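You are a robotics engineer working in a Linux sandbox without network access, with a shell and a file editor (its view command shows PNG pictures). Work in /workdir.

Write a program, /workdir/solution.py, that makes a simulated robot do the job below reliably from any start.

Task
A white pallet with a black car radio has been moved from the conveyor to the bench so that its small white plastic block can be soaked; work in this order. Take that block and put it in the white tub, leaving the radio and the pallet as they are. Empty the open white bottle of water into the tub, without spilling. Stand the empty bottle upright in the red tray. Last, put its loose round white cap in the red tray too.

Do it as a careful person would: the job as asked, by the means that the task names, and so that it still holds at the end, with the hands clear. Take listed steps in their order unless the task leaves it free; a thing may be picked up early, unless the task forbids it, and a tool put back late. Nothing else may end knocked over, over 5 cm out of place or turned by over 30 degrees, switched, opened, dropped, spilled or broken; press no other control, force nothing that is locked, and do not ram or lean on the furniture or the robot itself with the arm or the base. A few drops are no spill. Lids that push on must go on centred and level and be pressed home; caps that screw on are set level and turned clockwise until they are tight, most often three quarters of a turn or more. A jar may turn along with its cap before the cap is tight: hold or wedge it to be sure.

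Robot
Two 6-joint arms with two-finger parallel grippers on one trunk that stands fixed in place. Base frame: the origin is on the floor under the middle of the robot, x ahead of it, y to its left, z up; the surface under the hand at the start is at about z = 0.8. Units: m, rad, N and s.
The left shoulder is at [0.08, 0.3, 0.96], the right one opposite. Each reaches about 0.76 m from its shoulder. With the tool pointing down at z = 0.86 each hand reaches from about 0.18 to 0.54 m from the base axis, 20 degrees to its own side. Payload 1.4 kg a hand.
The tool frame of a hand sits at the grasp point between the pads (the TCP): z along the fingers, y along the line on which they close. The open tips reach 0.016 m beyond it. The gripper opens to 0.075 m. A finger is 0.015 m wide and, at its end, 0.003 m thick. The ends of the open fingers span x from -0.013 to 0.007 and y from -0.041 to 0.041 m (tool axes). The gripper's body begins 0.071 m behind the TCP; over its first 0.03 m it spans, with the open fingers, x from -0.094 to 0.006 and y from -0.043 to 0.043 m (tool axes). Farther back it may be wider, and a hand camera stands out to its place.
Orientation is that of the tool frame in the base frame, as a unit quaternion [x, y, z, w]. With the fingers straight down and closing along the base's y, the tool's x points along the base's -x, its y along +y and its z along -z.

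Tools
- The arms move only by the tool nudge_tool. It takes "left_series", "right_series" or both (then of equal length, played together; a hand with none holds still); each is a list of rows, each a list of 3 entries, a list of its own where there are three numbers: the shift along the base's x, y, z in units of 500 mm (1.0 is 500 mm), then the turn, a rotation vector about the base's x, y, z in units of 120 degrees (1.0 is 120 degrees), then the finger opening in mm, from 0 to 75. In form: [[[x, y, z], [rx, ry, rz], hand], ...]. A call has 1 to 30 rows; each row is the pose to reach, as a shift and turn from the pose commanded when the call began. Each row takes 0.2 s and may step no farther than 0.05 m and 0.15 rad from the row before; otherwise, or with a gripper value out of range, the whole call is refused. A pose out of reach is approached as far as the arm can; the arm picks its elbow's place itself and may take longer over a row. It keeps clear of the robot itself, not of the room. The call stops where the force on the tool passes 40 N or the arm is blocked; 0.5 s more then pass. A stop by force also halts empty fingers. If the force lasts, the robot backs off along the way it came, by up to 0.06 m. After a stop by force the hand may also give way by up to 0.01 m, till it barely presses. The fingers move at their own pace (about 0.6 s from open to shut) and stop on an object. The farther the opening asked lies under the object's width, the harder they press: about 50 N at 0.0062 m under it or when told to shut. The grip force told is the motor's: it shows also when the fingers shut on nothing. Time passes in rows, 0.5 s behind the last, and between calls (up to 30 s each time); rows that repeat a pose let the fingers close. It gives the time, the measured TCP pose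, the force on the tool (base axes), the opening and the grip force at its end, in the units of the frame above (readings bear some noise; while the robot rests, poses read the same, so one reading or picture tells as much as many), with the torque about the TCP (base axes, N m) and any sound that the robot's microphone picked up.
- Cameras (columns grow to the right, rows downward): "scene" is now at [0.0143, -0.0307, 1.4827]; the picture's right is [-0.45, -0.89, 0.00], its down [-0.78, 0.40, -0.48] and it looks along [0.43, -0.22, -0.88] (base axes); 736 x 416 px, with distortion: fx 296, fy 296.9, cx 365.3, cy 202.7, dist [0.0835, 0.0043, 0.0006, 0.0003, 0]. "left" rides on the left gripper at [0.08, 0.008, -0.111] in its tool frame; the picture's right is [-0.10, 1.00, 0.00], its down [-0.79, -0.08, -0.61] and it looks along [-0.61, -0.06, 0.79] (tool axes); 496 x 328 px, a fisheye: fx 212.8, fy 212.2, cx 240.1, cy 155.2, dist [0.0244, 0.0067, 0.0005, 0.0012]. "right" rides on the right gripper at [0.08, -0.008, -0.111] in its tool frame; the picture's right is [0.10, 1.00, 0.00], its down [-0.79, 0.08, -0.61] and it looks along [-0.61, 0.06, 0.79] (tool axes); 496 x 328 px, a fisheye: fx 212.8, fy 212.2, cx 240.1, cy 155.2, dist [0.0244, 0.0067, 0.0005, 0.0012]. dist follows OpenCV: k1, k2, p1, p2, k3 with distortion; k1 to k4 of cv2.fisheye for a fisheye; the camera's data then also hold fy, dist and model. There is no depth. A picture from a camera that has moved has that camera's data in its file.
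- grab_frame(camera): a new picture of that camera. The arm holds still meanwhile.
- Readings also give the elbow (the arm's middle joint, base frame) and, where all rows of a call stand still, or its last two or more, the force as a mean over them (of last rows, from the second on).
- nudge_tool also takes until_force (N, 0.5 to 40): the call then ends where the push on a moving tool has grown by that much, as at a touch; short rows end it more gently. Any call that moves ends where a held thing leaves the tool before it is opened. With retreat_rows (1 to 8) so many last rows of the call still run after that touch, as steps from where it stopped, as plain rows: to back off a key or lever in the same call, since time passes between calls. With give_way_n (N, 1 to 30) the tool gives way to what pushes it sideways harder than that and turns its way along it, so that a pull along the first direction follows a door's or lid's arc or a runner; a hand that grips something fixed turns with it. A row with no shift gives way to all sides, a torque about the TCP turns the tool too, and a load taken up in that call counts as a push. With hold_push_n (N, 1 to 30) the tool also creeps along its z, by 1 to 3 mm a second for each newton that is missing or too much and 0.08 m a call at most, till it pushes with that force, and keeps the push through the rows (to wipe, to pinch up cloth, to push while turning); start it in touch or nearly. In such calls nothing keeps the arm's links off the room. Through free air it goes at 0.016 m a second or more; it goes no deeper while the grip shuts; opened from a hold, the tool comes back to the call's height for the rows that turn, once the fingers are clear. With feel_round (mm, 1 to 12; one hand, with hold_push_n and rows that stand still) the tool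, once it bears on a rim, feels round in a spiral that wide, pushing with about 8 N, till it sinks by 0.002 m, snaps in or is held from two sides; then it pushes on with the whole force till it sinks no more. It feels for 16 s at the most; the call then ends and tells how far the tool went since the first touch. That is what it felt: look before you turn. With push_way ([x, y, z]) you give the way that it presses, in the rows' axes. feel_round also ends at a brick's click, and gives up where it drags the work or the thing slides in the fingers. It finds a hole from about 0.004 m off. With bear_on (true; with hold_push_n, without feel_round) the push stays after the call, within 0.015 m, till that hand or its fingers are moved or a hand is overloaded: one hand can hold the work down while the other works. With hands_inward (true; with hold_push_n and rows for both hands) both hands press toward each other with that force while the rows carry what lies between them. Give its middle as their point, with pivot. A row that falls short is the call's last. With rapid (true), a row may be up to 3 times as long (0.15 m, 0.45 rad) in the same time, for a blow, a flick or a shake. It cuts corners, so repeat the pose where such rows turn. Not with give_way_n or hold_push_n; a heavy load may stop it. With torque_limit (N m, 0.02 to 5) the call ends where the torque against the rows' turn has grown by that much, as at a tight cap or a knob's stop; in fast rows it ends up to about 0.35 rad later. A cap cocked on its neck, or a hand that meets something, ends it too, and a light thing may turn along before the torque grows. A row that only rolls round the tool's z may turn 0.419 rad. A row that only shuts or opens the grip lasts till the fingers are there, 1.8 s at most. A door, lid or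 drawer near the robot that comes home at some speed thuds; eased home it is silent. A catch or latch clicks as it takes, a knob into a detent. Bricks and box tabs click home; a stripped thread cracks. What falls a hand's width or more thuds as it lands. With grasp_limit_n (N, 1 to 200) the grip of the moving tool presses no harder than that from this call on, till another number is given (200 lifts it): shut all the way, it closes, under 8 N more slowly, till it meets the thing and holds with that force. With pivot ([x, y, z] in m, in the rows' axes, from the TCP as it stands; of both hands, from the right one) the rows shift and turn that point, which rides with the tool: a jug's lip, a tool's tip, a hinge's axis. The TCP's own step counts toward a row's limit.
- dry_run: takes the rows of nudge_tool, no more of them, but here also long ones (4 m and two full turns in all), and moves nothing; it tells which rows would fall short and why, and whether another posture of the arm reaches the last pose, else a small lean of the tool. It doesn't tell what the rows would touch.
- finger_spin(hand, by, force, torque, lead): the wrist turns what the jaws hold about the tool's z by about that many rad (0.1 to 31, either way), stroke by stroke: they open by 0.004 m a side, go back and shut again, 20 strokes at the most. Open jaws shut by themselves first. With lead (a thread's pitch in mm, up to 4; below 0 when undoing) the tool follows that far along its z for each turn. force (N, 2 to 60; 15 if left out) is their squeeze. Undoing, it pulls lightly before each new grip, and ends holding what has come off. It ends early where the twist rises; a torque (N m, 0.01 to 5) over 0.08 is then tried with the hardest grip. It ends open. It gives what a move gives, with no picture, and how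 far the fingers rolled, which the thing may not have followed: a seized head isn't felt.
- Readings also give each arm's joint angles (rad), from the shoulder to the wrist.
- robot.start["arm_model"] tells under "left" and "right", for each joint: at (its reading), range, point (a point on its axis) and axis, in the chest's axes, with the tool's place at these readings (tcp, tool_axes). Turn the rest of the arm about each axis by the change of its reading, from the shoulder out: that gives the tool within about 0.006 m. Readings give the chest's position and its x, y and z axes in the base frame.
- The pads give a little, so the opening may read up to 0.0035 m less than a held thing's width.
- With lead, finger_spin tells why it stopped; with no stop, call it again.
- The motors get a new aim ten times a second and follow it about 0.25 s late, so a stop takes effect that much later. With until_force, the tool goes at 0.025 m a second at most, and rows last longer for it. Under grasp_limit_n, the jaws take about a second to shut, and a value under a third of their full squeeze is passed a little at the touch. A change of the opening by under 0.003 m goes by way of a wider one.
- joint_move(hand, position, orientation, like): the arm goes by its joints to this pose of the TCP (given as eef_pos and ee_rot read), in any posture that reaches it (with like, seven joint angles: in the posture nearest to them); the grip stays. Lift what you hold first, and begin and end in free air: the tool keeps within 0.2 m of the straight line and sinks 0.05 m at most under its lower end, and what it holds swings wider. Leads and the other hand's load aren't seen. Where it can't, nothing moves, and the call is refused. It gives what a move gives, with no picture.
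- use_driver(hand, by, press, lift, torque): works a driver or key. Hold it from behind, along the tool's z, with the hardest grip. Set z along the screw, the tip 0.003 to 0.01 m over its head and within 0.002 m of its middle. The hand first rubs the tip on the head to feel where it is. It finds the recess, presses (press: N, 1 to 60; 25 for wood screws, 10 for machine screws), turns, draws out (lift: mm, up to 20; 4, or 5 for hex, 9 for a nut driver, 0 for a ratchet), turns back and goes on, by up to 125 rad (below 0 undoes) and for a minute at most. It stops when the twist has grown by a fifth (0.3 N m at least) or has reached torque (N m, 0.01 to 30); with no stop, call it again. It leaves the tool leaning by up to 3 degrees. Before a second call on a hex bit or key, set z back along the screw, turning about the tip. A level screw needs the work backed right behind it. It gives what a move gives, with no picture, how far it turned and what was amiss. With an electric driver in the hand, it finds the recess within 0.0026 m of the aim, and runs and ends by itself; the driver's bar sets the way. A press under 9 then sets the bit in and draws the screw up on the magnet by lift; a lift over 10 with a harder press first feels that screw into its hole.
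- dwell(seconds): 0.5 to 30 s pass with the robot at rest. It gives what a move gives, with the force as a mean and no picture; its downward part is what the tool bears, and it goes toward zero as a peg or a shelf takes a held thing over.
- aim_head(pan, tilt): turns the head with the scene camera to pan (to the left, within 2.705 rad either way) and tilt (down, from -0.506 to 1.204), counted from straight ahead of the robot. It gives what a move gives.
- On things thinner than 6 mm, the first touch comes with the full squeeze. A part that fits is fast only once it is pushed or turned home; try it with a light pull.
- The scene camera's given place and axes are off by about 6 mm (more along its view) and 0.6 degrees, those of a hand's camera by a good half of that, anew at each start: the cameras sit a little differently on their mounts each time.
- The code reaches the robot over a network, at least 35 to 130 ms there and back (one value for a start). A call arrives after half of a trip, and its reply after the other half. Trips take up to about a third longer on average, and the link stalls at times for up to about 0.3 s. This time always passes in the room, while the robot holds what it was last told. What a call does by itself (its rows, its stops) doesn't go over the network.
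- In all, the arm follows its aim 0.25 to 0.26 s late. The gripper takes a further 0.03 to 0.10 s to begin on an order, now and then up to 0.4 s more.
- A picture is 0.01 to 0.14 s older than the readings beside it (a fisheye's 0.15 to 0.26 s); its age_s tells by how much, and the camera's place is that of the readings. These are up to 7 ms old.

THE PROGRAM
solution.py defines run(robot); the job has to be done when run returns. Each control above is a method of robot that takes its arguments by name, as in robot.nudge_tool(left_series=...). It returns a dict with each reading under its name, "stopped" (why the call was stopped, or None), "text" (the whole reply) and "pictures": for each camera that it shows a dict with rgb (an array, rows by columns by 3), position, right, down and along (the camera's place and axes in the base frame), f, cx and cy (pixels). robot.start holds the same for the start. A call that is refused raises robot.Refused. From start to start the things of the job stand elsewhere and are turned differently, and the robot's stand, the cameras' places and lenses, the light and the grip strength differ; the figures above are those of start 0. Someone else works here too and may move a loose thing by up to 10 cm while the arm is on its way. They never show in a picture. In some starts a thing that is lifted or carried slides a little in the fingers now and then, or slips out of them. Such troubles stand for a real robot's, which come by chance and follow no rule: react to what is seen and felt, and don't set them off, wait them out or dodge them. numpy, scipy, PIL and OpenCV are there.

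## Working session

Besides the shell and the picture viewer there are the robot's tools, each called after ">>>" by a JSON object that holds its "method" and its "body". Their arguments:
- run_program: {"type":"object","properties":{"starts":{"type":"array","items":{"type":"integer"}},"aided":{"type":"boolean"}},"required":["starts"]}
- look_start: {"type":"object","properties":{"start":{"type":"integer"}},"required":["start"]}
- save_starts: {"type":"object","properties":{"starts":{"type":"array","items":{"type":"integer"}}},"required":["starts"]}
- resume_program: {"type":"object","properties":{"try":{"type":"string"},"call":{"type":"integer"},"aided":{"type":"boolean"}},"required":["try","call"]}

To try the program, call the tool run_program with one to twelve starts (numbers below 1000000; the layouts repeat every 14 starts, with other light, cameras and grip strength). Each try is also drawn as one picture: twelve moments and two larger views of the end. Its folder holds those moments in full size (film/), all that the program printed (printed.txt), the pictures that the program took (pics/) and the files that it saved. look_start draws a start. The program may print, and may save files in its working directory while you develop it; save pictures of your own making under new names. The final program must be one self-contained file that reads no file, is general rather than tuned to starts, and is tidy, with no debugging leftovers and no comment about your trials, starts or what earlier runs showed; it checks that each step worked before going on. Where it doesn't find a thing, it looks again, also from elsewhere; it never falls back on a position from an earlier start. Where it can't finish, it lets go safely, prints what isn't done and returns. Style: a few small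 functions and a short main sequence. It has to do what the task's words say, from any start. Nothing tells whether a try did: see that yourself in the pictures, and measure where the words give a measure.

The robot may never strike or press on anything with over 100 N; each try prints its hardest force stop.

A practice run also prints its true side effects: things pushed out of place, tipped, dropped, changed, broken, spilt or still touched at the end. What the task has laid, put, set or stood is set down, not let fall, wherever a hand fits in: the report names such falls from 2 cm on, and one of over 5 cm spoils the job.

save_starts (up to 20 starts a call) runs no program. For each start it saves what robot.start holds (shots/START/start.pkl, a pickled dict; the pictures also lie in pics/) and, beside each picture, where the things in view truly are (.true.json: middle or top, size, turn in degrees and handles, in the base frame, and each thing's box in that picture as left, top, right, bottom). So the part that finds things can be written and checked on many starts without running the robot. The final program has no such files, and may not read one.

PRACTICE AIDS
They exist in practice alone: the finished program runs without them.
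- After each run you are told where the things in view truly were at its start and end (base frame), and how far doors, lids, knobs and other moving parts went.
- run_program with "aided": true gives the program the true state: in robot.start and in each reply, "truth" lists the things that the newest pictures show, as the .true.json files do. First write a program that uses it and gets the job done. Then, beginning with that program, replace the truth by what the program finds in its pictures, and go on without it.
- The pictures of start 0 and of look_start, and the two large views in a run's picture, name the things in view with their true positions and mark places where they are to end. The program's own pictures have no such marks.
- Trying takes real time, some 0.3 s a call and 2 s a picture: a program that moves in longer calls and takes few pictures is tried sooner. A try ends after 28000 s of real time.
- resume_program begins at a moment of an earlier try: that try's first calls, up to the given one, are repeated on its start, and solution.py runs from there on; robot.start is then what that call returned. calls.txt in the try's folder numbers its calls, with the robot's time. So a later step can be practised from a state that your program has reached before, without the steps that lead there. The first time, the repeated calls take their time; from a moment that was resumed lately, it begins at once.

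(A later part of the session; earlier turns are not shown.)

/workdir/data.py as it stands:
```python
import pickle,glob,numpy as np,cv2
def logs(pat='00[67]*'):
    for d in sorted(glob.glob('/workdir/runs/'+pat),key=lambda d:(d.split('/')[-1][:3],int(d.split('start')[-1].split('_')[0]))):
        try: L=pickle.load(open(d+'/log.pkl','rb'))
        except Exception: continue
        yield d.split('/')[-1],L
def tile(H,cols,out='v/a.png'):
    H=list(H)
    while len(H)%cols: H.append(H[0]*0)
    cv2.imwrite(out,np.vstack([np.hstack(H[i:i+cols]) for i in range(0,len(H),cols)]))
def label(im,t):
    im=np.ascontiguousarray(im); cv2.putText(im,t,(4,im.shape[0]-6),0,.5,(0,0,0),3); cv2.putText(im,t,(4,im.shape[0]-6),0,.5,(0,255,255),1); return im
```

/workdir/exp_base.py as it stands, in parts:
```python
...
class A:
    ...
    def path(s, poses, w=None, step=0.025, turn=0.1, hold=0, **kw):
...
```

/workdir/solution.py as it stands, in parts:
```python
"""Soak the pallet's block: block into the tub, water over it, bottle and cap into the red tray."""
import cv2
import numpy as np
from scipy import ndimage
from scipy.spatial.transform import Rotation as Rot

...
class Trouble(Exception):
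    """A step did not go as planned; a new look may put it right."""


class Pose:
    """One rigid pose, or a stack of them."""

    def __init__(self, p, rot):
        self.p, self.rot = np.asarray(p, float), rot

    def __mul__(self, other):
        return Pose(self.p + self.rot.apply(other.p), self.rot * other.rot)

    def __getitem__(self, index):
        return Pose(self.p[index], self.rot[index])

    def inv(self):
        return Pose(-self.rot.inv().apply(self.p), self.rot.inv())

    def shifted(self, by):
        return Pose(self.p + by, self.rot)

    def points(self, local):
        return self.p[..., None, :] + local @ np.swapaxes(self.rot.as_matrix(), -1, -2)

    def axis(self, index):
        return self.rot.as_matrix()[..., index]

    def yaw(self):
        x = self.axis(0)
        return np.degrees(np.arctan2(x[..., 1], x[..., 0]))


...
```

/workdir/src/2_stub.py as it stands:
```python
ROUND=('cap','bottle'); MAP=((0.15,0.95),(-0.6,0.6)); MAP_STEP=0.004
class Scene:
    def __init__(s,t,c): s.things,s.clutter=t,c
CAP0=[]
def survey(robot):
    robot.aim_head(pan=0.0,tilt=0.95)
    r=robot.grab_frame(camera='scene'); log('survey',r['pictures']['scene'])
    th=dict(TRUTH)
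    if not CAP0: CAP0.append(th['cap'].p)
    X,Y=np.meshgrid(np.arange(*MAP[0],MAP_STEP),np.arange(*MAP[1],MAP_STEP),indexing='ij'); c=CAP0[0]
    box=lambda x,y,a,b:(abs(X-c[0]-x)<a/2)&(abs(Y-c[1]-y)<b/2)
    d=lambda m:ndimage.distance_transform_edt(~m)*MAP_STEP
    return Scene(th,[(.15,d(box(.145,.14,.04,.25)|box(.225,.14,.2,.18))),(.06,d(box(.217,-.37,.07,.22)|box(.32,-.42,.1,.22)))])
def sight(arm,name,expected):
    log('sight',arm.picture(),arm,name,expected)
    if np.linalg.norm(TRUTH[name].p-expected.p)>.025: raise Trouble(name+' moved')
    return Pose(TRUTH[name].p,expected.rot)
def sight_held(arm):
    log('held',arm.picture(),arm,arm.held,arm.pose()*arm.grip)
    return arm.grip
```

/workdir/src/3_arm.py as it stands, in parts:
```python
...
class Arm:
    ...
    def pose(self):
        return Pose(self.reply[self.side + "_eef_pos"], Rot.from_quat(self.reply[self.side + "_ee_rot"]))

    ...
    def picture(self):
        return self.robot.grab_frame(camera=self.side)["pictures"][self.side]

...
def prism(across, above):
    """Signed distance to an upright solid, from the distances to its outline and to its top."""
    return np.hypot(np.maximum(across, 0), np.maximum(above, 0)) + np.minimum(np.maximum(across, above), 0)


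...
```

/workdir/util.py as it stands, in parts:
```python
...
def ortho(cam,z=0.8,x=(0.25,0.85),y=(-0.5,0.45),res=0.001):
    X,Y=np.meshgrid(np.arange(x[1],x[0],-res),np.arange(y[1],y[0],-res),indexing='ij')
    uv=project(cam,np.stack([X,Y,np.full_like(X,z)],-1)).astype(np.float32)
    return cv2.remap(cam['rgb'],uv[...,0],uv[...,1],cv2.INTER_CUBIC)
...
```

```bash
cd /workdir && mkdir -p old && cp -r src old/src_aided && git init -q . 2>/dev/null; rm src/2_stub.py; cat > src/1_head.py <<'E'
"""Soak the pallet's block: block into the tub, water over it, bottle and cap into the red tray.

The head camera maps the bench. Near a thing, the hand's own camera tells where the hand truly is on that map.
Lengths are in metres and angles in degrees, unless noted; a thing's pose is that of the middle of its foot.
"""
import functools
from typing import NamedTuple

import cv2
import numpy as np
from scipy import ndimage
from scipy.spatial.transform import Rotation as Rot

BENCH = 0.80
UP = np.array([0.0, 0.0, 1.0])
MAP, MAP_STEP = ((0.15, 0.95), (-0.6, 0.6)), 0.004


class Shape(NamedTuple):
    size: tuple                 # along its x, y and z; the fingers close along y
    corner: float               # radius of its upright corners
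    least_match: float          # a poorer fit to a picture is not this thing
    hole: tuple = ()            # a dark spot, then the light spots that it stands out against


THINGS = {
    "tub": Shape((0.130, 0.090, 0.040), 0.010, 0.65),
    "bottle": Shape((0.060, 0.060, 0.148), 0.030, 0.62, ((0, 0, 0.148), (0, 0, 0.12), (0, 0, 0.1))),
    "tray": Shape((0.160, 0.110, 0.055), 0.008, 0.5),
    "cap": Shape((0.030, 0.030, 0.016), 0.015, 0.85),
    "block": Shape((0.026, 0.050, 0.018), 0.0005, 0.72,
                   tuple((x, y, 0.018) for x, y in ((-0.004, -0.006), (-0.004, -0.016), (-0.004, 0.004), (0.006, -0.006)))),
}
SIZE = {name: np.array(shape.size) for name, shape in THINGS.items()}
ROUND, BOXES = ("cap", "bottle"), ("tub", "tray")
FLOOR = 0.004                   # thickness of a box's bottom
BOTTLE_PROFILE = [(0.026, 0.0), *((0.03, z) for z in np.linspace(0.005, 0.098, 10)), (0.027, 0.108),
                  (0.018, 0.119), (0.0125, 0.125), (0.0145, 0.13), (0.012, 0.134), (0.0115, 0.148)]


class Trouble(Exception):
    """A step did not go as planned; a new look may put it right."""


# ---------------------------------------------------------------- geometry

class Pose:
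    """One rigid pose, or a stack of them."""

    def __init__(self, p, rot):
        self.p, self.rot = np.asarray(p, float), rot

    def __mul__(self, other):
        return Pose(self.p + self.rot.apply(other.p), self.rot * other.rot)

    def __getitem__(self, index):
        return Pose(self.p[index], self.rot[index])

    def inv(self):
        return Pose(-self.rot.inv().apply(self.p), self.rot.inv())

    def shifted(self, by):
        return Pose(self.p + by, self.rot)

    def points(self, local):
        return self.p[..., None, :] + np.asarray(local) @ np.swapaxes(self.rot.as_matrix(), -1, -2)

    def axis(self, index):
        return self.rot.as_matrix()[..., index]

    def yaw(self):
        x = self.axis(0)
        return np.degrees(np.arctan2(x[..., 1], x[..., 0]))


def turn(yaw, pitch=0.0):
    return Rot.from_euler("ZY", np.stack(np.broadcast_arrays(yaw, pitch), -1), degrees=True)


def tool(heading, lean):
    """Fingers closing level, leaning from straight down toward a heading."""
    return turn(heading, 180.0 - lean)


def grid(*axes):
    return [a.ravel() for a in np.meshgrid(*axes, indexing="ij")]


def dot(a, b):
    return (a * b).sum(-1)


def scatter(spread, count):
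    return np.random.default_rng(1).uniform(-1, 1, (count, len(spread))) * spread


def maximise(score, seeds, spread, rounds=12, keep=20, count=200):
    """Evolve the best of the seeds (rows) toward a peak of the score; gives the best score and its row."""
    rng = np.random.default_rng(0)
    rows, scores = seeds, score(seeds)
    for k in range(rounds):
        order = np.argsort(-scores)[:keep]
        rows, scores = rows[order], scores[order]
        a, b, c = rows[rng.integers(len(rows), size=(3, count))]
        noise = rng.standard_normal(a.shape) * rng.random((count, 1)) * spread * 0.1**(k / rounds)
        new = a + rng.choice([0.0, 0.6], (count, 1)) * (b - c) + noise
        rows, scores = np.vstack([rows, new]), np.r_[scores, score(new)]
    return scores.max(), rows[scores.argmax()]


def best(options):
    return max(options, key=lambda option: option[0])


def interpolate(waypoints, step, angle):
    """Poses along straight lines through the waypoints, at most step and angle (rad) apart."""
    places, turns = [], []
    for a, b in zip(waypoints, waypoints[1:]):
        swing = (b.rot * a.rot.inv()).as_rotvec()
        count = int(max(np.linalg.norm(b.p - a.p) / step, np.linalg.norm(swing) / angle)) + 1
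        part = np.linspace(0, 1, count + 1)[1:, None]
        places.append(a.p + part * (b.p - a.p))
        turns.append(Rot.from_rotvec(part * swing) * a.rot)
    return Pose(np.vstack(places), Rot.concatenate(turns))


def prism(across, above):
    """Signed distance to an upright solid, from the distances to its outline and to its top."""
    return np.hypot(np.maximum(across, 0), np.maximum(above, 0)) + np.minimum(np.maximum(across, above), 0)


def outline_distance(name, pose, points):
    """Signed distance from points to a thing's outline, seen from above."""
    radius = THINGS[name].corner
    beyond = abs((points - pose.p) @ pose.rot.as_matrix()) - SIZE[name] / 2 + radius
    return prism(beyond[..., 0], beyond[..., 1]) - radius


@functools.cache
def mesh(name):
    """A thing's surface in its own frame: rings of corners from foot to top, and the planes of the bands of
    faces between them, with its bottom as the first band and its top as the last."""
    radius, ring, ways = THINGS[name].corner, [], []
    for quarter in range(4):
        a, b = SIZE[name][[quarter % 2, 1 - quarter % 2]] / 2 - radius
        side, bend = ([], np.arange(0, 90, 11.25)) if name in ROUND else (np.linspace(-b, b, 10)[1:-1], [0, 45, 90])
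        ways.append(turn(90 * quarter + np.r_[np.zeros(len(side)), bend]).apply([1.0, 0, 0]))
        ring.append(turn(90.0 * quarter).apply([[a, y, 0] for y in [*side, *[b] * len(bend)]]))
    profile = BOTTLE_PROFILE if name == "bottle" else [(radius, z) for z in np.linspace(0, SIZE[name][2], 5)]
    corners = np.array([np.vstack(ring) + r * np.vstack(ways) + z * UP for r, z in profile])
    normals = np.cross(np.roll(corners, -1, 1)[:-1] - corners[:-1], np.diff(corners, axis=0))
    normals = np.concatenate([0 * normals[:1] - UP, normals, 0 * normals[:1] + UP])
    return corners, normals, dot(normals, corners[np.r_[0, :len(corners)]])


E
cat > src/2_see.py <<'E'
# ---------------------------------------------------------------- seeing

def features(rgb, blur):
    """Layers: the edge's doubled direction (two), brightness, and two hues (cyan over red, green over blue)."""
    log = np.log(rgb.astype(np.float32) + 12)
    light = cv2.GaussianBlur(log.mean(2), (0, 0), blur - 0.4)
    cool = cv2.GaussianBlur(log[..., 1:].mean(2) - log[..., 0], (0, 0), blur)
    green = cv2.GaussianBlur(log[..., 1] - log[..., 2], (0, 0), blur)
    slopes = np.array([dx + 1j * dy for dy, dx in map(np.gradient, (light, 2.5 * cool))])
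    strength = np.sqrt((abs(slopes)**2).sum(0)) + 1e-6
    edge = (slopes**2).sum(0) / strength / (cv2.GaussianBlur(strength, (0, 0), 2.5 * blur) + 0.006 / blur)
    return np.float32(np.dstack([edge.real, edge.imag, light - np.percentile(light, 85), cool, green]))


def sample(layers, pixels):
    """The layers at pixels (column + i row), layer first; all zero outside the picture."""
    table = np.resize(pixels.astype(np.complex64), (pixels.size // 512 + 1, 512))
    values = cv2.remap(layers, table.real, table.imag, cv2.INTER_LINEAR)
    return values.reshape(table.size, -1)[:pixels.size].T.reshape(-1, *pixels.shape)


class View:
    """A picture with its camera, its features sharp and blurred, and the part of it that is clear to use."""

    def __init__(self, picture, shift=0.0):
        self.camera, self.position = picture, picture["position"] + shift
        self.axes = np.column_stack([picture[k] for k in ("right", "down", "along")])
        self.on_hand = picture["model"] == "fisheye"
        self.layers = {blur: features(picture["rgb"], blur) for blur in (1, 2.5)}
        rows, columns = np.indices(picture["rgb"].shape[:2])
        self.clear = np.float32(np.hypot(columns - picture["cx"], rows - picture["cy"]) < 1.12 * picture["f"])

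    def pixels(self, points):
        x, y, z = np.moveaxis((points - self.position) @ self.axes, -1, 0)
        lens, off = self.camera, np.hypot(x, y) + 1e-9
        if self.on_hand:
            r, terms = np.arctan2(off, z), lens["dist"]
        else:
            r, terms = off / np.maximum(z, 0.05), lens["dist"][[0, 1, 4]]
        scale = r * np.polyval([*terms[::-1], 1.0], r * r) / off
        return lens["f"] * x * scale + lens["cx"] + 1j * (lens["fy"] * y * scale + lens["cy"])

    def colours(self, points):
        return sample(self.layers[1], self.pixels(points))[2:]

    def hide(self, points):
        """Leave out the part of the picture that the hull of these points covers."""
        pixels = self.pixels(points.reshape(-1, 3))
        hull = cv2.convexHull(np.int32(np.c_[pixels.real, pixels.imag].round()))
        cv2.fillConvexPoly(self.clear, hull, 0)
        cv2.polylines(self.clear, [hull], True, 0, 9 if self.on_hand else 3)


def contour(view, name, poses):
    """The edges that a stack of poses of a thing would show. For each piece: the number of its pose, its middle
    and its run in the picture, and whether it belongs to the silhouette or only to the rim of the top."""
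    corners, normals, offsets = mesh(name)
    eyes = poses.rot.inv().apply(view.position - poses.p)
    facing = np.int8(np.tensordot(eyes, normals, (1, 2)) > offsets)
    level, upright = np.diff(facing, axis=1), (np.roll(facing, 1, 2) - facing)[:, 1:-1]
    level[:, -1] += 2 * facing[:, -1] * facing[:, -2]
    kinds = np.concatenate([level, upright], 1).reshape(len(eyes), -1)
    starts = np.concatenate([corners, corners[:-1]]).reshape(-1, 3)
    ends = np.concatenate([np.roll(corners, -1, 1), corners[1:]]).reshape(-1, 3)
    owner, piece = np.nonzero(kinds)
    axes, kind = poses.rot.as_matrix()[owner], kinds[owner, piece]
    a, b = (view.pixels(poses.p[owner] + np.einsum("nij,nj->ni", axes, p[piece])) for p in (starts, ends))
    return owner, (a + b) / 2, (b - a) * np.sign(kind), kind != 2


def match(view, name, poses, blur=1):
    """How well each of a stack of poses of a thing fits a picture: about 1 for the true one. Edges must run
    along its contour, and what lies inside must be red for the tray, else white and cooler than the bench."""
    owner, middle, run, outer = contour(view, name, poses)
    out = 1j * run / (abs(run) + 1e-9)
    on, inside, outside = (sample(view.layers[blur], middle + away * blur * out) for away in (0, -2.2, 2.2))
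    length = abs(run) * sample(view.clear, middle)[0]

    def mean(values, share=1):
        total, seen, whole = (np.bincount(owner, x * share, len(poses.p)) for x in (values * length, length, abs(run)))
        return total / np.maximum(seen, (0.45 if view.on_hand else 0.75) * whole + 1e-9)

    score = mean(np.minimum(((on[0] + 1j * on[1]) * out.conj()**2).real / 1.8, 1))
    if name == "tray":
        return score + mean(0.5 * np.tanh((outside[3] - inside[3]) / 0.4) - 0.4 * (inside[3] > -0.4), outer)
    tint = mean(np.tanh((inside[3] - outside[3]) / 0.035), outer)
    dark, gaudy = (-1.3 if view.on_hand else -0.6) - inside[2], 2 * np.hypot(inside[3], inside[4]) - 0.5
    score += 0.5 * (abs(tint) if name == "block" else tint) - mean(np.clip(4 * np.maximum(dark, gaudy), 0, 1), outer)
    if THINGS[name].hole and not (name == "bottle" and view.on_hand):
        light = view.colours(poses.points(THINGS[name].hole))[0]
        score += 0.25 * np.tanh((light[:, 1:].min(1) - light[:, 0]) / 0.2)
    return score


def search(view, name, clutter):
    """Where on the bench a picture shows a thing, or None."""
    small = SIZE[name][2] < 0.03
    step = 0.004 if small else 0.007
    spots = np.column_stack(grid(np.arange(0.27, 0.8, step), np.arange(-0.52, 0.46, step), [BENCH]))
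    light, cool, _ = view.colours(spots + 0.7 * SIZE[name][2] * UP)
    cool -= np.percentile(cool[light > -0.25], 30)
    likely = cool < -0.4 if name == "tray" else (cool > 0.012) & (cool < 0.25) & (light > -0.6)
    if small:
        likely &= clutter_distance(clutter, spots) > 0.012
    if likely.sum() < 6:
        return None
    index, yaw = grid(np.flatnonzero(likely), [0] if name in ROUND else np.arange(0, 360 if small else 180, 15))

    def poses(rows):
        return Pose(np.c_[rows[:, :2], np.full(len(rows), BENCH)], turn(rows[:, 2]))

    parts = np.array_split(np.c_[spots[index, :2], yaw], 6 + len(yaw) // 5000)
    score, row = best(maximise(lambda rows: match(view, name, poses(rows)), seeds, [0.005, 0.005, 8], 8, count=100)
                      for seeds in parts)
    debug('search', name, round(score, 2), row)
    return poses(row[None])[0] if score > THINGS[name].least_match else None


def refine(view, name, expected, shifts, turns):
    """The pose near the expected one that fits a hand's picture best, and its score. The thing is looked for
    within those shifts along, and turns about, the base's axes."""
    middle, spread = SIZE[name][2] / 2 * UP, np.r_[shifts, turns]

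    def poses(rows):
        rot = Rot.from_rotvec(rows[:, 3:], degrees=True) * expected.rot
        return Pose(expected.points([middle]) + rows[:, :3] - rot.apply(middle), rot)

    def merit(blur):
        return lambda rows: match(view, name, poses(rows), blur) - 0.05 * dot(rows, rows / spread**2)

    fine = np.r_[[0.007] * 3, np.array(turns) / 3]
    rough = [maximise(merit(2.5), seeds, fine, 8)[1] for seeds in np.split(scatter(spread, 20000), 5)]
    score, row = best(maximise(merit(1), row + scatter(fine, 1500), fine / 1.5, 14) for row in rough)
    return score, poses(row[None])[0]


def map_clutter(view):
    """The dark or gaudy things on the bench, as a height and a map of the distance to what stands that high.
    A wide dark patch is a radio's face, with its case behind it and its flat pallet round it."""
    x, y = np.meshgrid(*(np.arange(*span, MAP_STEP) for span in MAP), indexing="ij")
    points = np.dstack([x, y, np.full_like(x, BENCH + 0.035)])
    colours = view.colours(points)
    middle = (abs(x - 0.5) < 0.12) & (abs(y) < 0.45) & (colours[0] > -0.25)
    light, cool, green = (layer - np.median(layer[middle]) for layer in colours)
    bench = ndimage.binary_opening((abs(light) < 0.2) & (np.hypot(cool, green) < 0.05), iterations=3)
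    beyond_edge = np.maximum.accumulate(bench) & (sample(view.clear, view.pixels(points))[0] > 0.9)
    dark = ndimage.binary_fill_holes(ndimage.binary_closing(beyond_edge & (light < -0.8), iterations=2))
    faces = ndimage.binary_opening(dark & (abs(cool) < 0.4), np.ones((20, 20)))
    faces = ndimage.binary_dilation(faces, iterations=12, mask=dark)
    to_tall = ndimage.distance_transform_edt(~ndimage.binary_dilation(faces, [[0], [1], [1]], 25), MAP_STEP)
    low = beyond_edge & ((light < -0.65) | (np.hypot(cool, green) > 0.25)) & (to_tall > 0.07)
    return [(0.155, to_tall), (0.06, ndimage.distance_transform_edt(~ndimage.binary_opening(low), MAP_STEP) - 0.005)]


def clutter_distance(clutter, points):
    cells = [(points[..., k] - MAP[k][0]) / MAP_STEP for k in (0, 1)]
    return np.min([prism(ndimage.map_coordinates(across, cells, order=1, mode="nearest"), points[..., 2] - BENCH - top)
                   for top, across in clutter], axis=0)


def tub_shade(view, tub):
    """How dark and blue the inside of the tub is; water adds to both."""
    spots = np.column_stack(grid(np.linspace(-0.045, 0.045, 19), np.linspace(-0.028, 0.028, 13), [0.028]))
    light, cool, _ = view.colours(tub.points(spots))
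    return np.mean(2 * cool - light)


def camera_error(view, hand, width):
    """How far a hand's camera sits from its given place (tool frame), by where it shows the dark finger tips."""
    tip = np.array([(-0.021, 0, -0.005), (-0.005, 0, 0.015), (0.006, 0, 0.015), (0.006, 0.002, 0.015), (0.006, 0.01, -0.02)])
    line = np.vstack([np.linspace(a, b, 6, endpoint=False) for a, b in zip(tip, tip[1:])]) + [0, width / 2, 0]

    def contrast(errors, side):
        pixels = view.pixels(hand.points(line * [1, side, 1] - errors[:, None]))
        run = np.diff(pixels)
        middle, across, weights = pixels[:, :-1] + run / 2, side * 1j * run / abs(run), np.sqrt(abs(run))
        outside, inside = (sample(view.layers[1], middle + away * across)[2] for away in (-1, 1))
        return dot(np.tanh(outside - inside), weights) / weights.sum(1)

    spread = np.array([0.01, 0.008, 0.012])
    score, error = maximise(lambda rows: contrast(rows, 1) + contrast(rows, -1), scatter(spread, 2000), spread / 4)
    debug('camera', round(score, 2), error * 1000)
    return error if score > 0.4 and all(abs(error) < 1.2 * spread) else np.zeros(3)


E
cat > t_see.py <<'E'
import sys,time; sys.path.insert(0,'/workdir')
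from data import *
DBG=[]
def debug(*a): DBG.append(a)
def log(*a,**k): pass
exec(open('src/1_head.py').read()); exec(open('src/2_see.py').read())
np.set_printoptions(precision=2,suppress=True,linewidth=200)
P=lambda a:Pose(a[0],Rot.from_quat(a[1]))
def tpose(n,t):
    z=t['centre'][2]-(.007 if t['tilt']>30 else SIZE[n][2]/2)
    return Pose([*t['centre'][:2],z],turn(t['yaw']+(90 if n in('tray','block') else 0)))
def stack(p): return Pose(p.p[None],Rot.concatenate([p.rot]))
def draw(view,items,k=3):
    im=cv2.resize(view.camera['rgb'][:,:,::-1],None,fx=k,fy=k,interpolation=cv2.INTER_CUBIC)
    for n,p,c in items:
        for q in contour(view,n,stack(p))[1]: cv2.circle(im,np.int32(((np.array([q.real,q.imag])+.5)*k-.5)*16),14,c,-1,cv2.LINE_AA,4)
    return im
E
cat > t_glob.py <<'E'
exec(open('t_see.py').read())
from util import ortho
def work(a):
    n,k,l=a; v=View(l['pic']); line=f'{n[4:]:8}{k:2} '; cl=None; t0=time.time(); shade=0
    for name in THINGS:
        p=tpose(name,l['truth'][name])
        if name=='cap': cl=map_clutter(v); v.clear[:]=1; v.hide(B)
        keep=v.clear.copy()
        v.hide(p.points(mesh(name)[0].reshape(-1,3)*[1,1,1]+np.array([[.02,.02,0],[-.02,.02,0],[.02,-.02,0],[-.02,-.02,0]])[:,None])) ; DBG.append((0,0,0,[0,0])); search(v,name,cl); bad=DBG[-1]; v.clear=keep
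        q=search(v,name,cl); g=DBG[-1]
        err=np.linalg.norm((np.array(g[3][:2])-p.p[:2]))
        line+=f'| {name[:3]} {g[2]:.2f}{"X" if err>.03 else " "}{bad[2]:.2f}'+(f'({bad[3][0]:.2f},{bad[3][1]:.2f})' if bad[2]>THINGS[name].least_match-.03 else ' '*12)
        q=q or p
        if name=='tub': shade=tub_shade(v,q)
        if name=='bottle': B=q.points(mesh(name)[0])
        v.hide(q.points(mesh(name)[0]))
    im=ortho(l['pic'],.835,MAP[0],MAP[1],MAP_STEP)[:,:,::-1].copy()
    for (top,d),c in zip(cl,((255,0,255),(0,255,255))):
        m=np.uint8(d<=0)[::-1,::-1].copy(); cv2.drawContours(im,cv2.findContours(m,cv2.RETR_LIST,cv2.CHAIN_APPROX_NONE)[0],-1,c,1)
    return line+f' shade {shade:.2f}',label(cv2.resize(im,None,fx=1.25,fy=1.25),n+f' {k}')
if __name__=='__main__':
    from multiprocessing import Pool
    jobs=[]
    for n,L in logs(sys.argv[1]):
        S=[l for l in L if l['tag']=='survey']
        jobs+=[(n,k,S[k]) for k in map(int,sys.argv[2:])]
    t0=time.time(); R=Pool(2).map(work,jobs)
    for r in R: print(r[0])
    tile([r[1] for r in R[::len(sys.argv)-2]],4)
    print(time.time()-t0)
E
OMP_NUM_THREADS=1 python3 t_glob.py '00[67]*' 0 -3 -1
```

```text
start0   0 | tub 1.05 0.58            | bot 0.89 0.45            | tra 1.22 0.11            | cap 1.23 0.70            | blo 1.26 0.69             shade 0.01
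start0  -3 | tub 1.05 0.58            | bot 0.89 0.45            | tra 1.22 0.11            | cap 1.23 0.70            | blo 1.26 0.69             shade 0.01
start0  -1 | tub 1.03 0.57            | bot 0.88 0.38            | tra 1.22 0.11            | cap 1.23 0.68            | blo 1.28 0.70(0.72,-0.24) shade 0.01
start1   0 | tub 1.09 0.56            | bot 0.85 0.39            | tra 1.07 0.05            | cap 1.22 0.86(0.61,0.45)| blo 1.17 0.69             shade 0.11
start1  -3 | tub 1.11 0.47            | bot 0.80 0.37            | tra 1.07 0.06            | cap 1.23 0.84(0.61,0.45)| blo 1.19 0.71(0.51,0.02) shade 0.23
start1  -1 | tub 1.09 0.46            | bot 0.62 0.38            | tra 0.96 0.13            | cap 1.03 0.84(0.61,0.45)| blo 1.20 0.73(0.51,0.02) shade 0.38
start2   0 | tub 1.05 0.49            | bot 0.96 0.38            | tra 1.32 0.19            | cap 1.20 0.66            | blo 1.12 0.84(0.69,-0.23) shade -0.04
start2  -3 | tub 1.03 0.48            | bot 0.96 0.37            | tra 1.32 0.22            | cap 1.19 0.66            | blo 1.17 0.82(0.50,0.06) shade 0.06
start2  -1 | tub 0.98 0.45            | bot 0.83 0.38            | tra 1.23 0.22            | cap 1.34 0.65            | blo 1.19 0.73(0.50,0.05) shade 0.23
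start3   0 | tub 1.00 0.49            | bot 0.90 0.36            | tra 1.08 0.16            | cap 1.21 0.73            | blo 1.22 0.64             shade 0.05
start3  -3 | tub 0.99 0.51            | bot 0.89 0.46            | tra 1.08 0.17            | cap 1.20 0.60            | blo 1.06 0.84(0.55,-0.04) shade 0.17
start3  -1 | tub 0.97 0.44            | bot 0.93 0.34            | tra 1.03 0.17            | cap 1.07 0.60            | blo 1.10 0.83(0.55,-0.04) shade 0.34
start4   0 | tub 1.09 0.48            | bot 0.95 0.43            | tra 1.12 0.06            | cap 1.19 0.64            | blo 1.13 0.66             shade -0.05
start4  -3 | tub 1.07 0.39            | bot 0.94 0.45            | tra 1.12 0.06            | cap 1.21 0.65            | blo 1.15 0.79(0.51,-0.04) shade 0.06
start4  -1 | tub 1.03 0.36            | bot 0.81 0.38            | tra 1.08 0.07            | cap 1.30 0.79            | blo 1.15 0.78(0.51,-0.06) shade 0.21
start5   0 | tub 1.07 0.47            | bot 0.94 0.43            | tra 1.33 0.22            | cap 1.22 0.66            | blo 1.17 0.64             shade 0.01
start5  -3 | tub 1.06 0.49            | bot 0.94 0.36            | tra 1.33 0.14            | cap 1.22 0.61            | blo 0.72X0.75(0.54,-0.06) shade 0.15
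start5  -1 | tub 1.01 0.38            | bot 0.93 0.37            | tra 1.30 0.16            | cap 1.26 0.64            | blo 0.68 0.76(0.52,-0.04) shade 0.30
start6   0 | tub 1.11 0.40            | bot 0.84 0.42            | tra 1.22 0.14            | cap 1.21 0.67            | blo 1.16 0.67             shade -0.13
start6  -3 | tub 1.08 0.40            | bot 0.85 0.36            | tra 1.21 0.10            | cap 1.20 0.65            | blo 1.18 0.83(0.50,-0.04) shade -0.04
start6  -1 | tub 1.09 0.41            | bot 0.81 0.43            | tra 1.20 0.09            | cap 1.29 0.70            | blo 1.19 0.94(0.50,-0.04) shade 0.15
start7   0 | tub 1.10 0.53            | bot 0.93 0.39            | tra 1.14 0.06            | cap 1.24 0.69            | blo 1.24 0.75(0.53,-0.00) shade 0.04
start7  -3 | tub 1.08 0.54            | bot 0.92 0.37            | tra 1.15 0.08            | cap 1.25 0.65            | blo 1.07 0.82(0.49,-0.04) shade 0.16
start7  -1 | tub 1.11 0.41            | bot 0.97 0.38            | tra 1.12 0.07            | cap 1.19 0.64            | blo 1.20 0.83(0.49,-0.04) shade 0.31
start8   0 | tub 1.12 0.56            | bot 0.98 0.43            | tra 1.24 0.15            | cap 1.18 0.68            | blo 1.26 0.75(0.62,-0.05) shade -0.11
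start8  -3 | tub 1.08 0.53            | bot 0.98 0.41            | tra 1.24 0.17            | cap 1.20 0.71            | blo 0.99 0.84(0.64,-0.02) shade 0.03
start8  -1 | tub 1.11 0.35            | bot 0.87 0.42            | tra 1.28 0.14            | cap 0.94 0.73            | blo 1.16 0.86(0.64,-0.02) shade 0.18
start9   0 | tub 1.04 0.55            | bot 0.80 0.36            | tra 1.29 0.15            | cap 1.15 0.72            | blo 1.19 0.69             shade -0.10
start9  -3 | tub 1.04 0.54            | bot 0.81 0.36            | tra 1.28 0.13            | cap 1.18 0.66            | blo 0.97 0.82(0.56,-0.19) shade -0.00
start9  -1 | tub 1.03 0.53            | bot 0.82 0.37            | tra 1.20 0.08            | cap 1.23 0.67            | blo 1.03 0.87(0.55,-0.18) shade 0.13
start10  0 | tub 1.12 0.45            | bot 0.78 0.44            | tra 1.17 0.17            | cap 1.16 0.68            | blo 1.12 0.93(0.79,-0.61) shade 0.06
start10 -3 | tub 1.13 0.44            | bot 0.78 0.44            | tra 1.17 0.17            | cap 1.15 0.68            | blo 1.35 0.84(0.79,-0.61) shade 0.15
start10 -1 | tub 1.16 0.42            | bot 0.81 0.45            | tra 1.17 0.17            | cap 1.33 0.68            | blo 1.22 0.78(0.49,0.05) shade 0.34
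start11  0 | tub 1.07 0.42            | bot 0.87 0.39            | tra 0.98 0.18            | cap 1.21 0.64            | blo 1.15 0.71(0.55,-0.01) shade 0.03
start11 -3 | tub 1.04 0.38            | bot 1.00 0.41            | tra 0.97 0.18            | cap 1.22 0.67            | blo 1.06 0.74(0.61,0.03) shade 0.16
start11 -1 | tub 0.96 0.33            | bot 0.99 0.39            | tra 0.95 0.18            | cap 1.20 0.67            | blo 1.13 0.76(0.54,-0.06) shade 0.30
start12  0 | tub 1.10 0.43            | bot 0.81 0.41            | tra 1.28 0.14            | cap 1.21 0.61            | blo 1.15 0.66             shade -0.07
start12 -3 | tub 1.08 0.41            | bot 0.80 0.41            | tra 1.28 0.14            | cap 1.20 0.65            | blo 1.08 0.86(0.55,-0.02) shade 0.03
start12 -1 | tub 1.03 0.33            | bot 0.79 0.41            | tra 1.22 0.06            | cap 1.23 0.61            | blo 1.23 0.83(0.55,-0.09) shade 0.19
249.99550676345825
```

View /workdir/v/a.png

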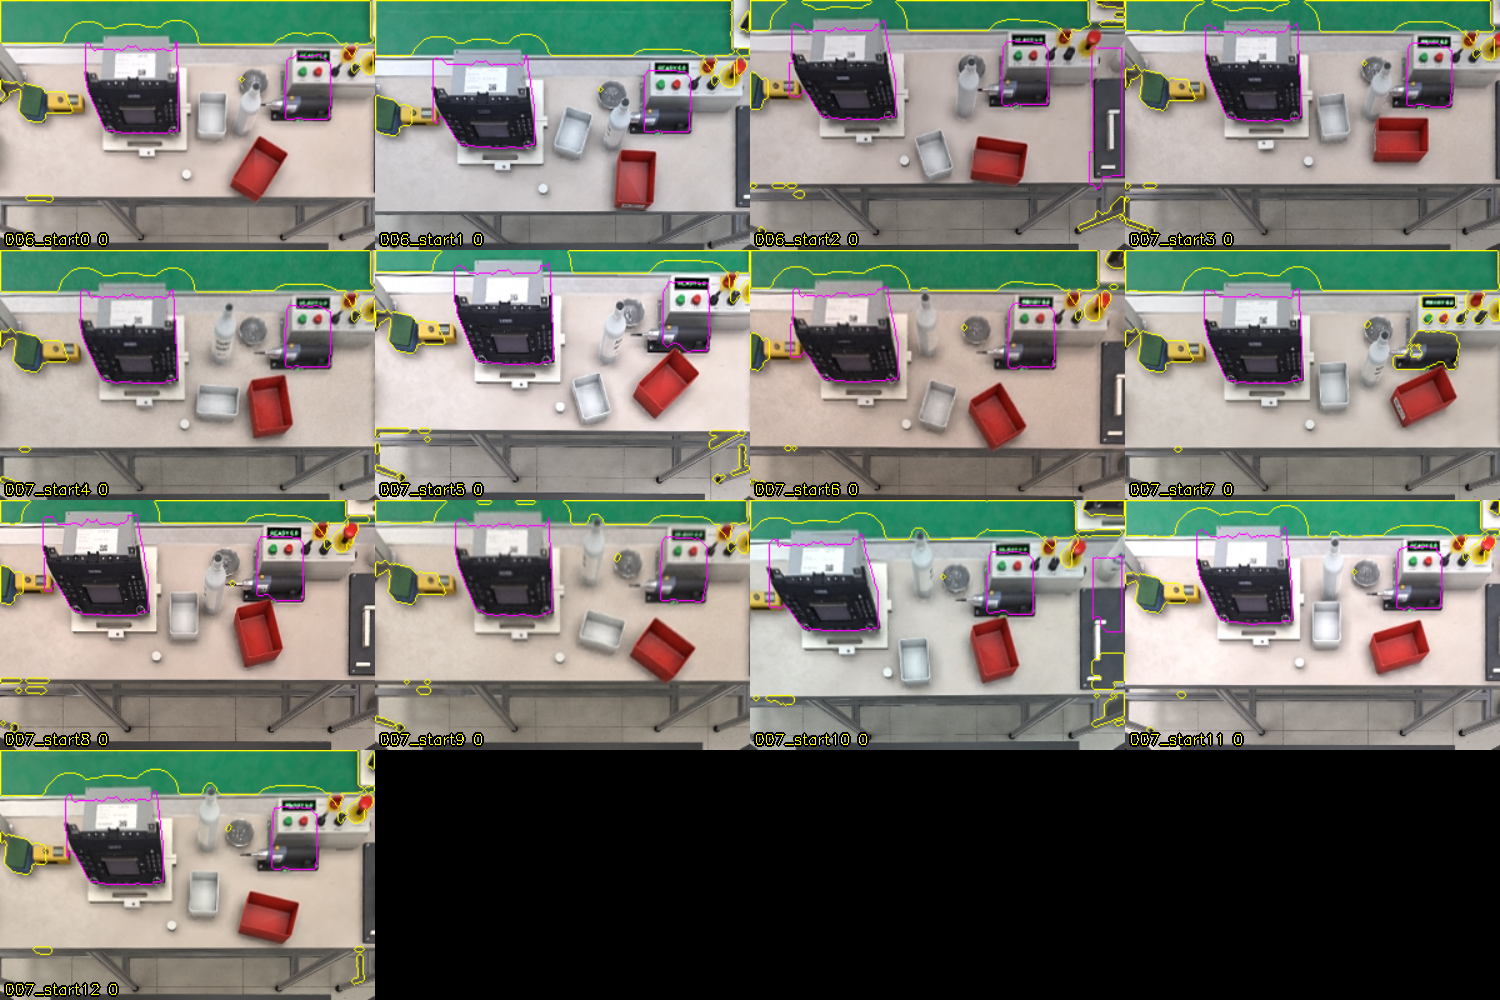

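```bash
cd /workdir; ls; echo; cat src/1_head.py
```

```text
__pycache__
data.py
exp_base.py
old
pics
plan0.py
runs
shots
showhand.py
solution.py
src
start0
stat.py.txt
t_fing.py
t_glob.py
t_hand.py
t_see.py
testplan.py
util.py
v

"""Soak the pallet's block: block into the tub, water over it, bottle and cap into the red tray.

The head camera maps the bench. Near a thing, the hand's own camera tells where the hand truly is on that map.
Lengths are in metres and angles in degrees, unless noted; a thing's pose is that of the middle of its foot.
"""
import functools
from typing import NamedTuple

import cv2
import numpy as np
from scipy import ndimage
from scipy.spatial.transform import Rotation as Rot

BENCH = 0.80
UP = np.array([0.0, 0.0, 1.0])
MAP, MAP_STEP = ((0.15, 0.95), (-0.6, 0.6)), 0.004


class Shape(NamedTuple):
    size: tuple                 # along its x, y and z; the fingers close along y
    corner: float               # radius of its upright corners
    least_match: float          # a poorer fit to a picture is not this thing
    hole: tuple = ()            # a dark spot, then the light spots that it stands out against


THINGS = {
    "tub": Shape((0.130, 0.090, 0.040), 0.010, 0.65),
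    "bottle": Shape((0.060, 0.060, 0.148), 0.030, 0.62, ((0, 0, 0.148), (0, 0, 0.12), (0, 0, 0.1))),
    "tray": Shape((0.160, 0.110, 0.055), 0.008, 0.5),
    "cap": Shape((0.030, 0.030, 0.016), 0.015, 0.85),
    "block": Shape((0.026, 0.050, 0.018), 0.0005, 0.72,
                   tuple((x, y, 0.018) for x, y in ((-0.004, -0.006), (-0.004, -0.016), (-0.004, 0.004), (0.006, -0.006)))),
}
SIZE = {name: np.array(shape.size) for name, shape in THINGS.items()}
ROUND, BOXES = ("cap", "bottle"), ("tub", "tray")
FLOOR = 0.004                   # thickness of a box's bottom
BOTTLE_PROFILE = [(0.026, 0.0), *((0.03, z) for z in np.linspace(0.005, 0.098, 10)), (0.027, 0.108),
                  (0.018, 0.119), (0.0125, 0.125), (0.0145, 0.13), (0.012, 0.134), (0.0115, 0.148)]


class Trouble(Exception):
    """A step did not go as planned; a new look may put it right."""


# ---------------------------------------------------------------- geometry

class Pose:
    """One rigid pose, or a stack of them."""

    def __init__(self, p, rot):
        self.p, self.rot = np.asarray(p, float), rot

    def __mul__(self, other):
        return Pose(self.p + self.rot.apply(other.p), self.rot * other.rot)

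    def __getitem__(self, index):
        return Pose(self.p[index], self.rot[index])

    def inv(self):
        return Pose(-self.rot.inv().apply(self.p), self.rot.inv())

    def shifted(self, by):
        return Pose(self.p + by, self.rot)

    def points(self, local):
        return self.p[..., None, :] + np.asarray(local) @ np.swapaxes(self.rot.as_matrix(), -1, -2)

    def axis(self, index):
        return self.rot.as_matrix()[..., index]

    def yaw(self):
        x = self.axis(0)
        return np.degrees(np.arctan2(x[..., 1], x[..., 0]))


def turn(yaw, pitch=0.0):
    return Rot.from_euler("ZY", np.stack(np.broadcast_arrays(yaw, pitch), -1), degrees=True)


def tool(heading, lean):
    """Fingers closing level, leaning from straight down toward a heading."""
    return turn(heading, 180.0 - lean)


def grid(*axes):
    return [a.ravel() for a in np.meshgrid(*axes, indexing="ij")]


def dot(a, b):
    return (a * b).sum(-1)


def scatter(spread, count):
    return np.random.default_rng(1).uniform(-1, 1, (count, len(spread))) * spread


def maximise(score, seeds, spread, rounds=12, keep=20, count=200):
    """Evolve the best of the seeds (rows) toward a peak of the score; gives the best score and its row."""
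    rng = np.random.default_rng(0)
    rows, scores = seeds, score(seeds)
    for k in range(rounds):
        order = np.argsort(-scores)[:keep]
        rows, scores = rows[order], scores[order]
        a, b, c = rows[rng.integers(len(rows), size=(3, count))]
        noise = rng.standard_normal(a.shape) * rng.random((count, 1)) * spread * 0.1**(k / rounds)
        new = a + rng.choice([0.0, 0.6], (count, 1)) * (b - c) + noise
        rows, scores = np.vstack([rows, new]), np.r_[scores, score(new)]
    return scores.max(), rows[scores.argmax()]


def best(options):
    return max(options, key=lambda option: option[0])


def interpolate(waypoints, step, angle):
    """Poses along straight lines through the waypoints, at most step and angle (rad) apart."""
    places, turns = [], []
    for a, b in zip(waypoints, waypoints[1:]):
        swing = (b.rot * a.rot.inv()).as_rotvec()
        count = int(max(np.linalg.norm(b.p - a.p) / step, np.linalg.norm(swing) / angle)) + 1
        part = np.linspace(0, 1, count + 1)[1:, None]
        places.append(a.p + part * (b.p - a.p))
        turns.append(Rot.from_rotvec(part * swing) * a.rot)
    return Pose(np.vstack(places), Rot.concatenate(turns))


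def prism(across, above):
    """Signed distance to an upright solid, from the distances to its outline and to its top."""
    return np.hypot(np.maximum(across, 0), np.maximum(above, 0)) + np.minimum(np.maximum(across, above), 0)


def outline_distance(name, pose, points):
    """Signed distance from points to a thing's outline, seen from above."""
    radius = THINGS[name].corner
    beyond = abs((points - pose.p) @ pose.rot.as_matrix()) - SIZE[name] / 2 + radius
    return prism(beyond[..., 0], beyond[..., 1]) - radius


@functools.cache
def mesh(name):
    """A thing's surface in its own frame: rings of corners from foot to top, and the planes of the bands of
    faces between them, with its bottom as the first band and its top as the last."""
    radius, ring, ways = THINGS[name].corner, [], []
    for quarter in range(4):
        a, b = SIZE[name][[quarter % 2, 1 - quarter % 2]] / 2 - radius
        side, bend = ([], np.arange(0, 90, 11.25)) if name in ROUND else (np.linspace(-b, b, 10)[1:-1], [0, 45, 90])
        ways.append(turn(90 * quarter + np.r_[np.zeros(len(side)), bend]).apply([1.0, 0, 0]))
        ring.append(turn(90.0 * quarter).apply([[a, y, 0] for y in [*side, *[b] * len(bend)]]))
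    profile = BOTTLE_PROFILE if name == "bottle" else [(radius, z) for z in np.linspace(0, SIZE[name][2], 5)]
    corners = np.array([np.vstack(ring) + r * np.vstack(ways) + z * UP for r, z in profile])
    normals = np.cross(np.roll(corners, -1, 1)[:-1] - corners[:-1], np.diff(corners, axis=0))
    normals = np.concatenate([0 * normals[:1] - UP, normals, 0 * normals[:1] + UP])
    return corners, normals, dot(normals, corners[np.r_[0, :len(corners)]])
```

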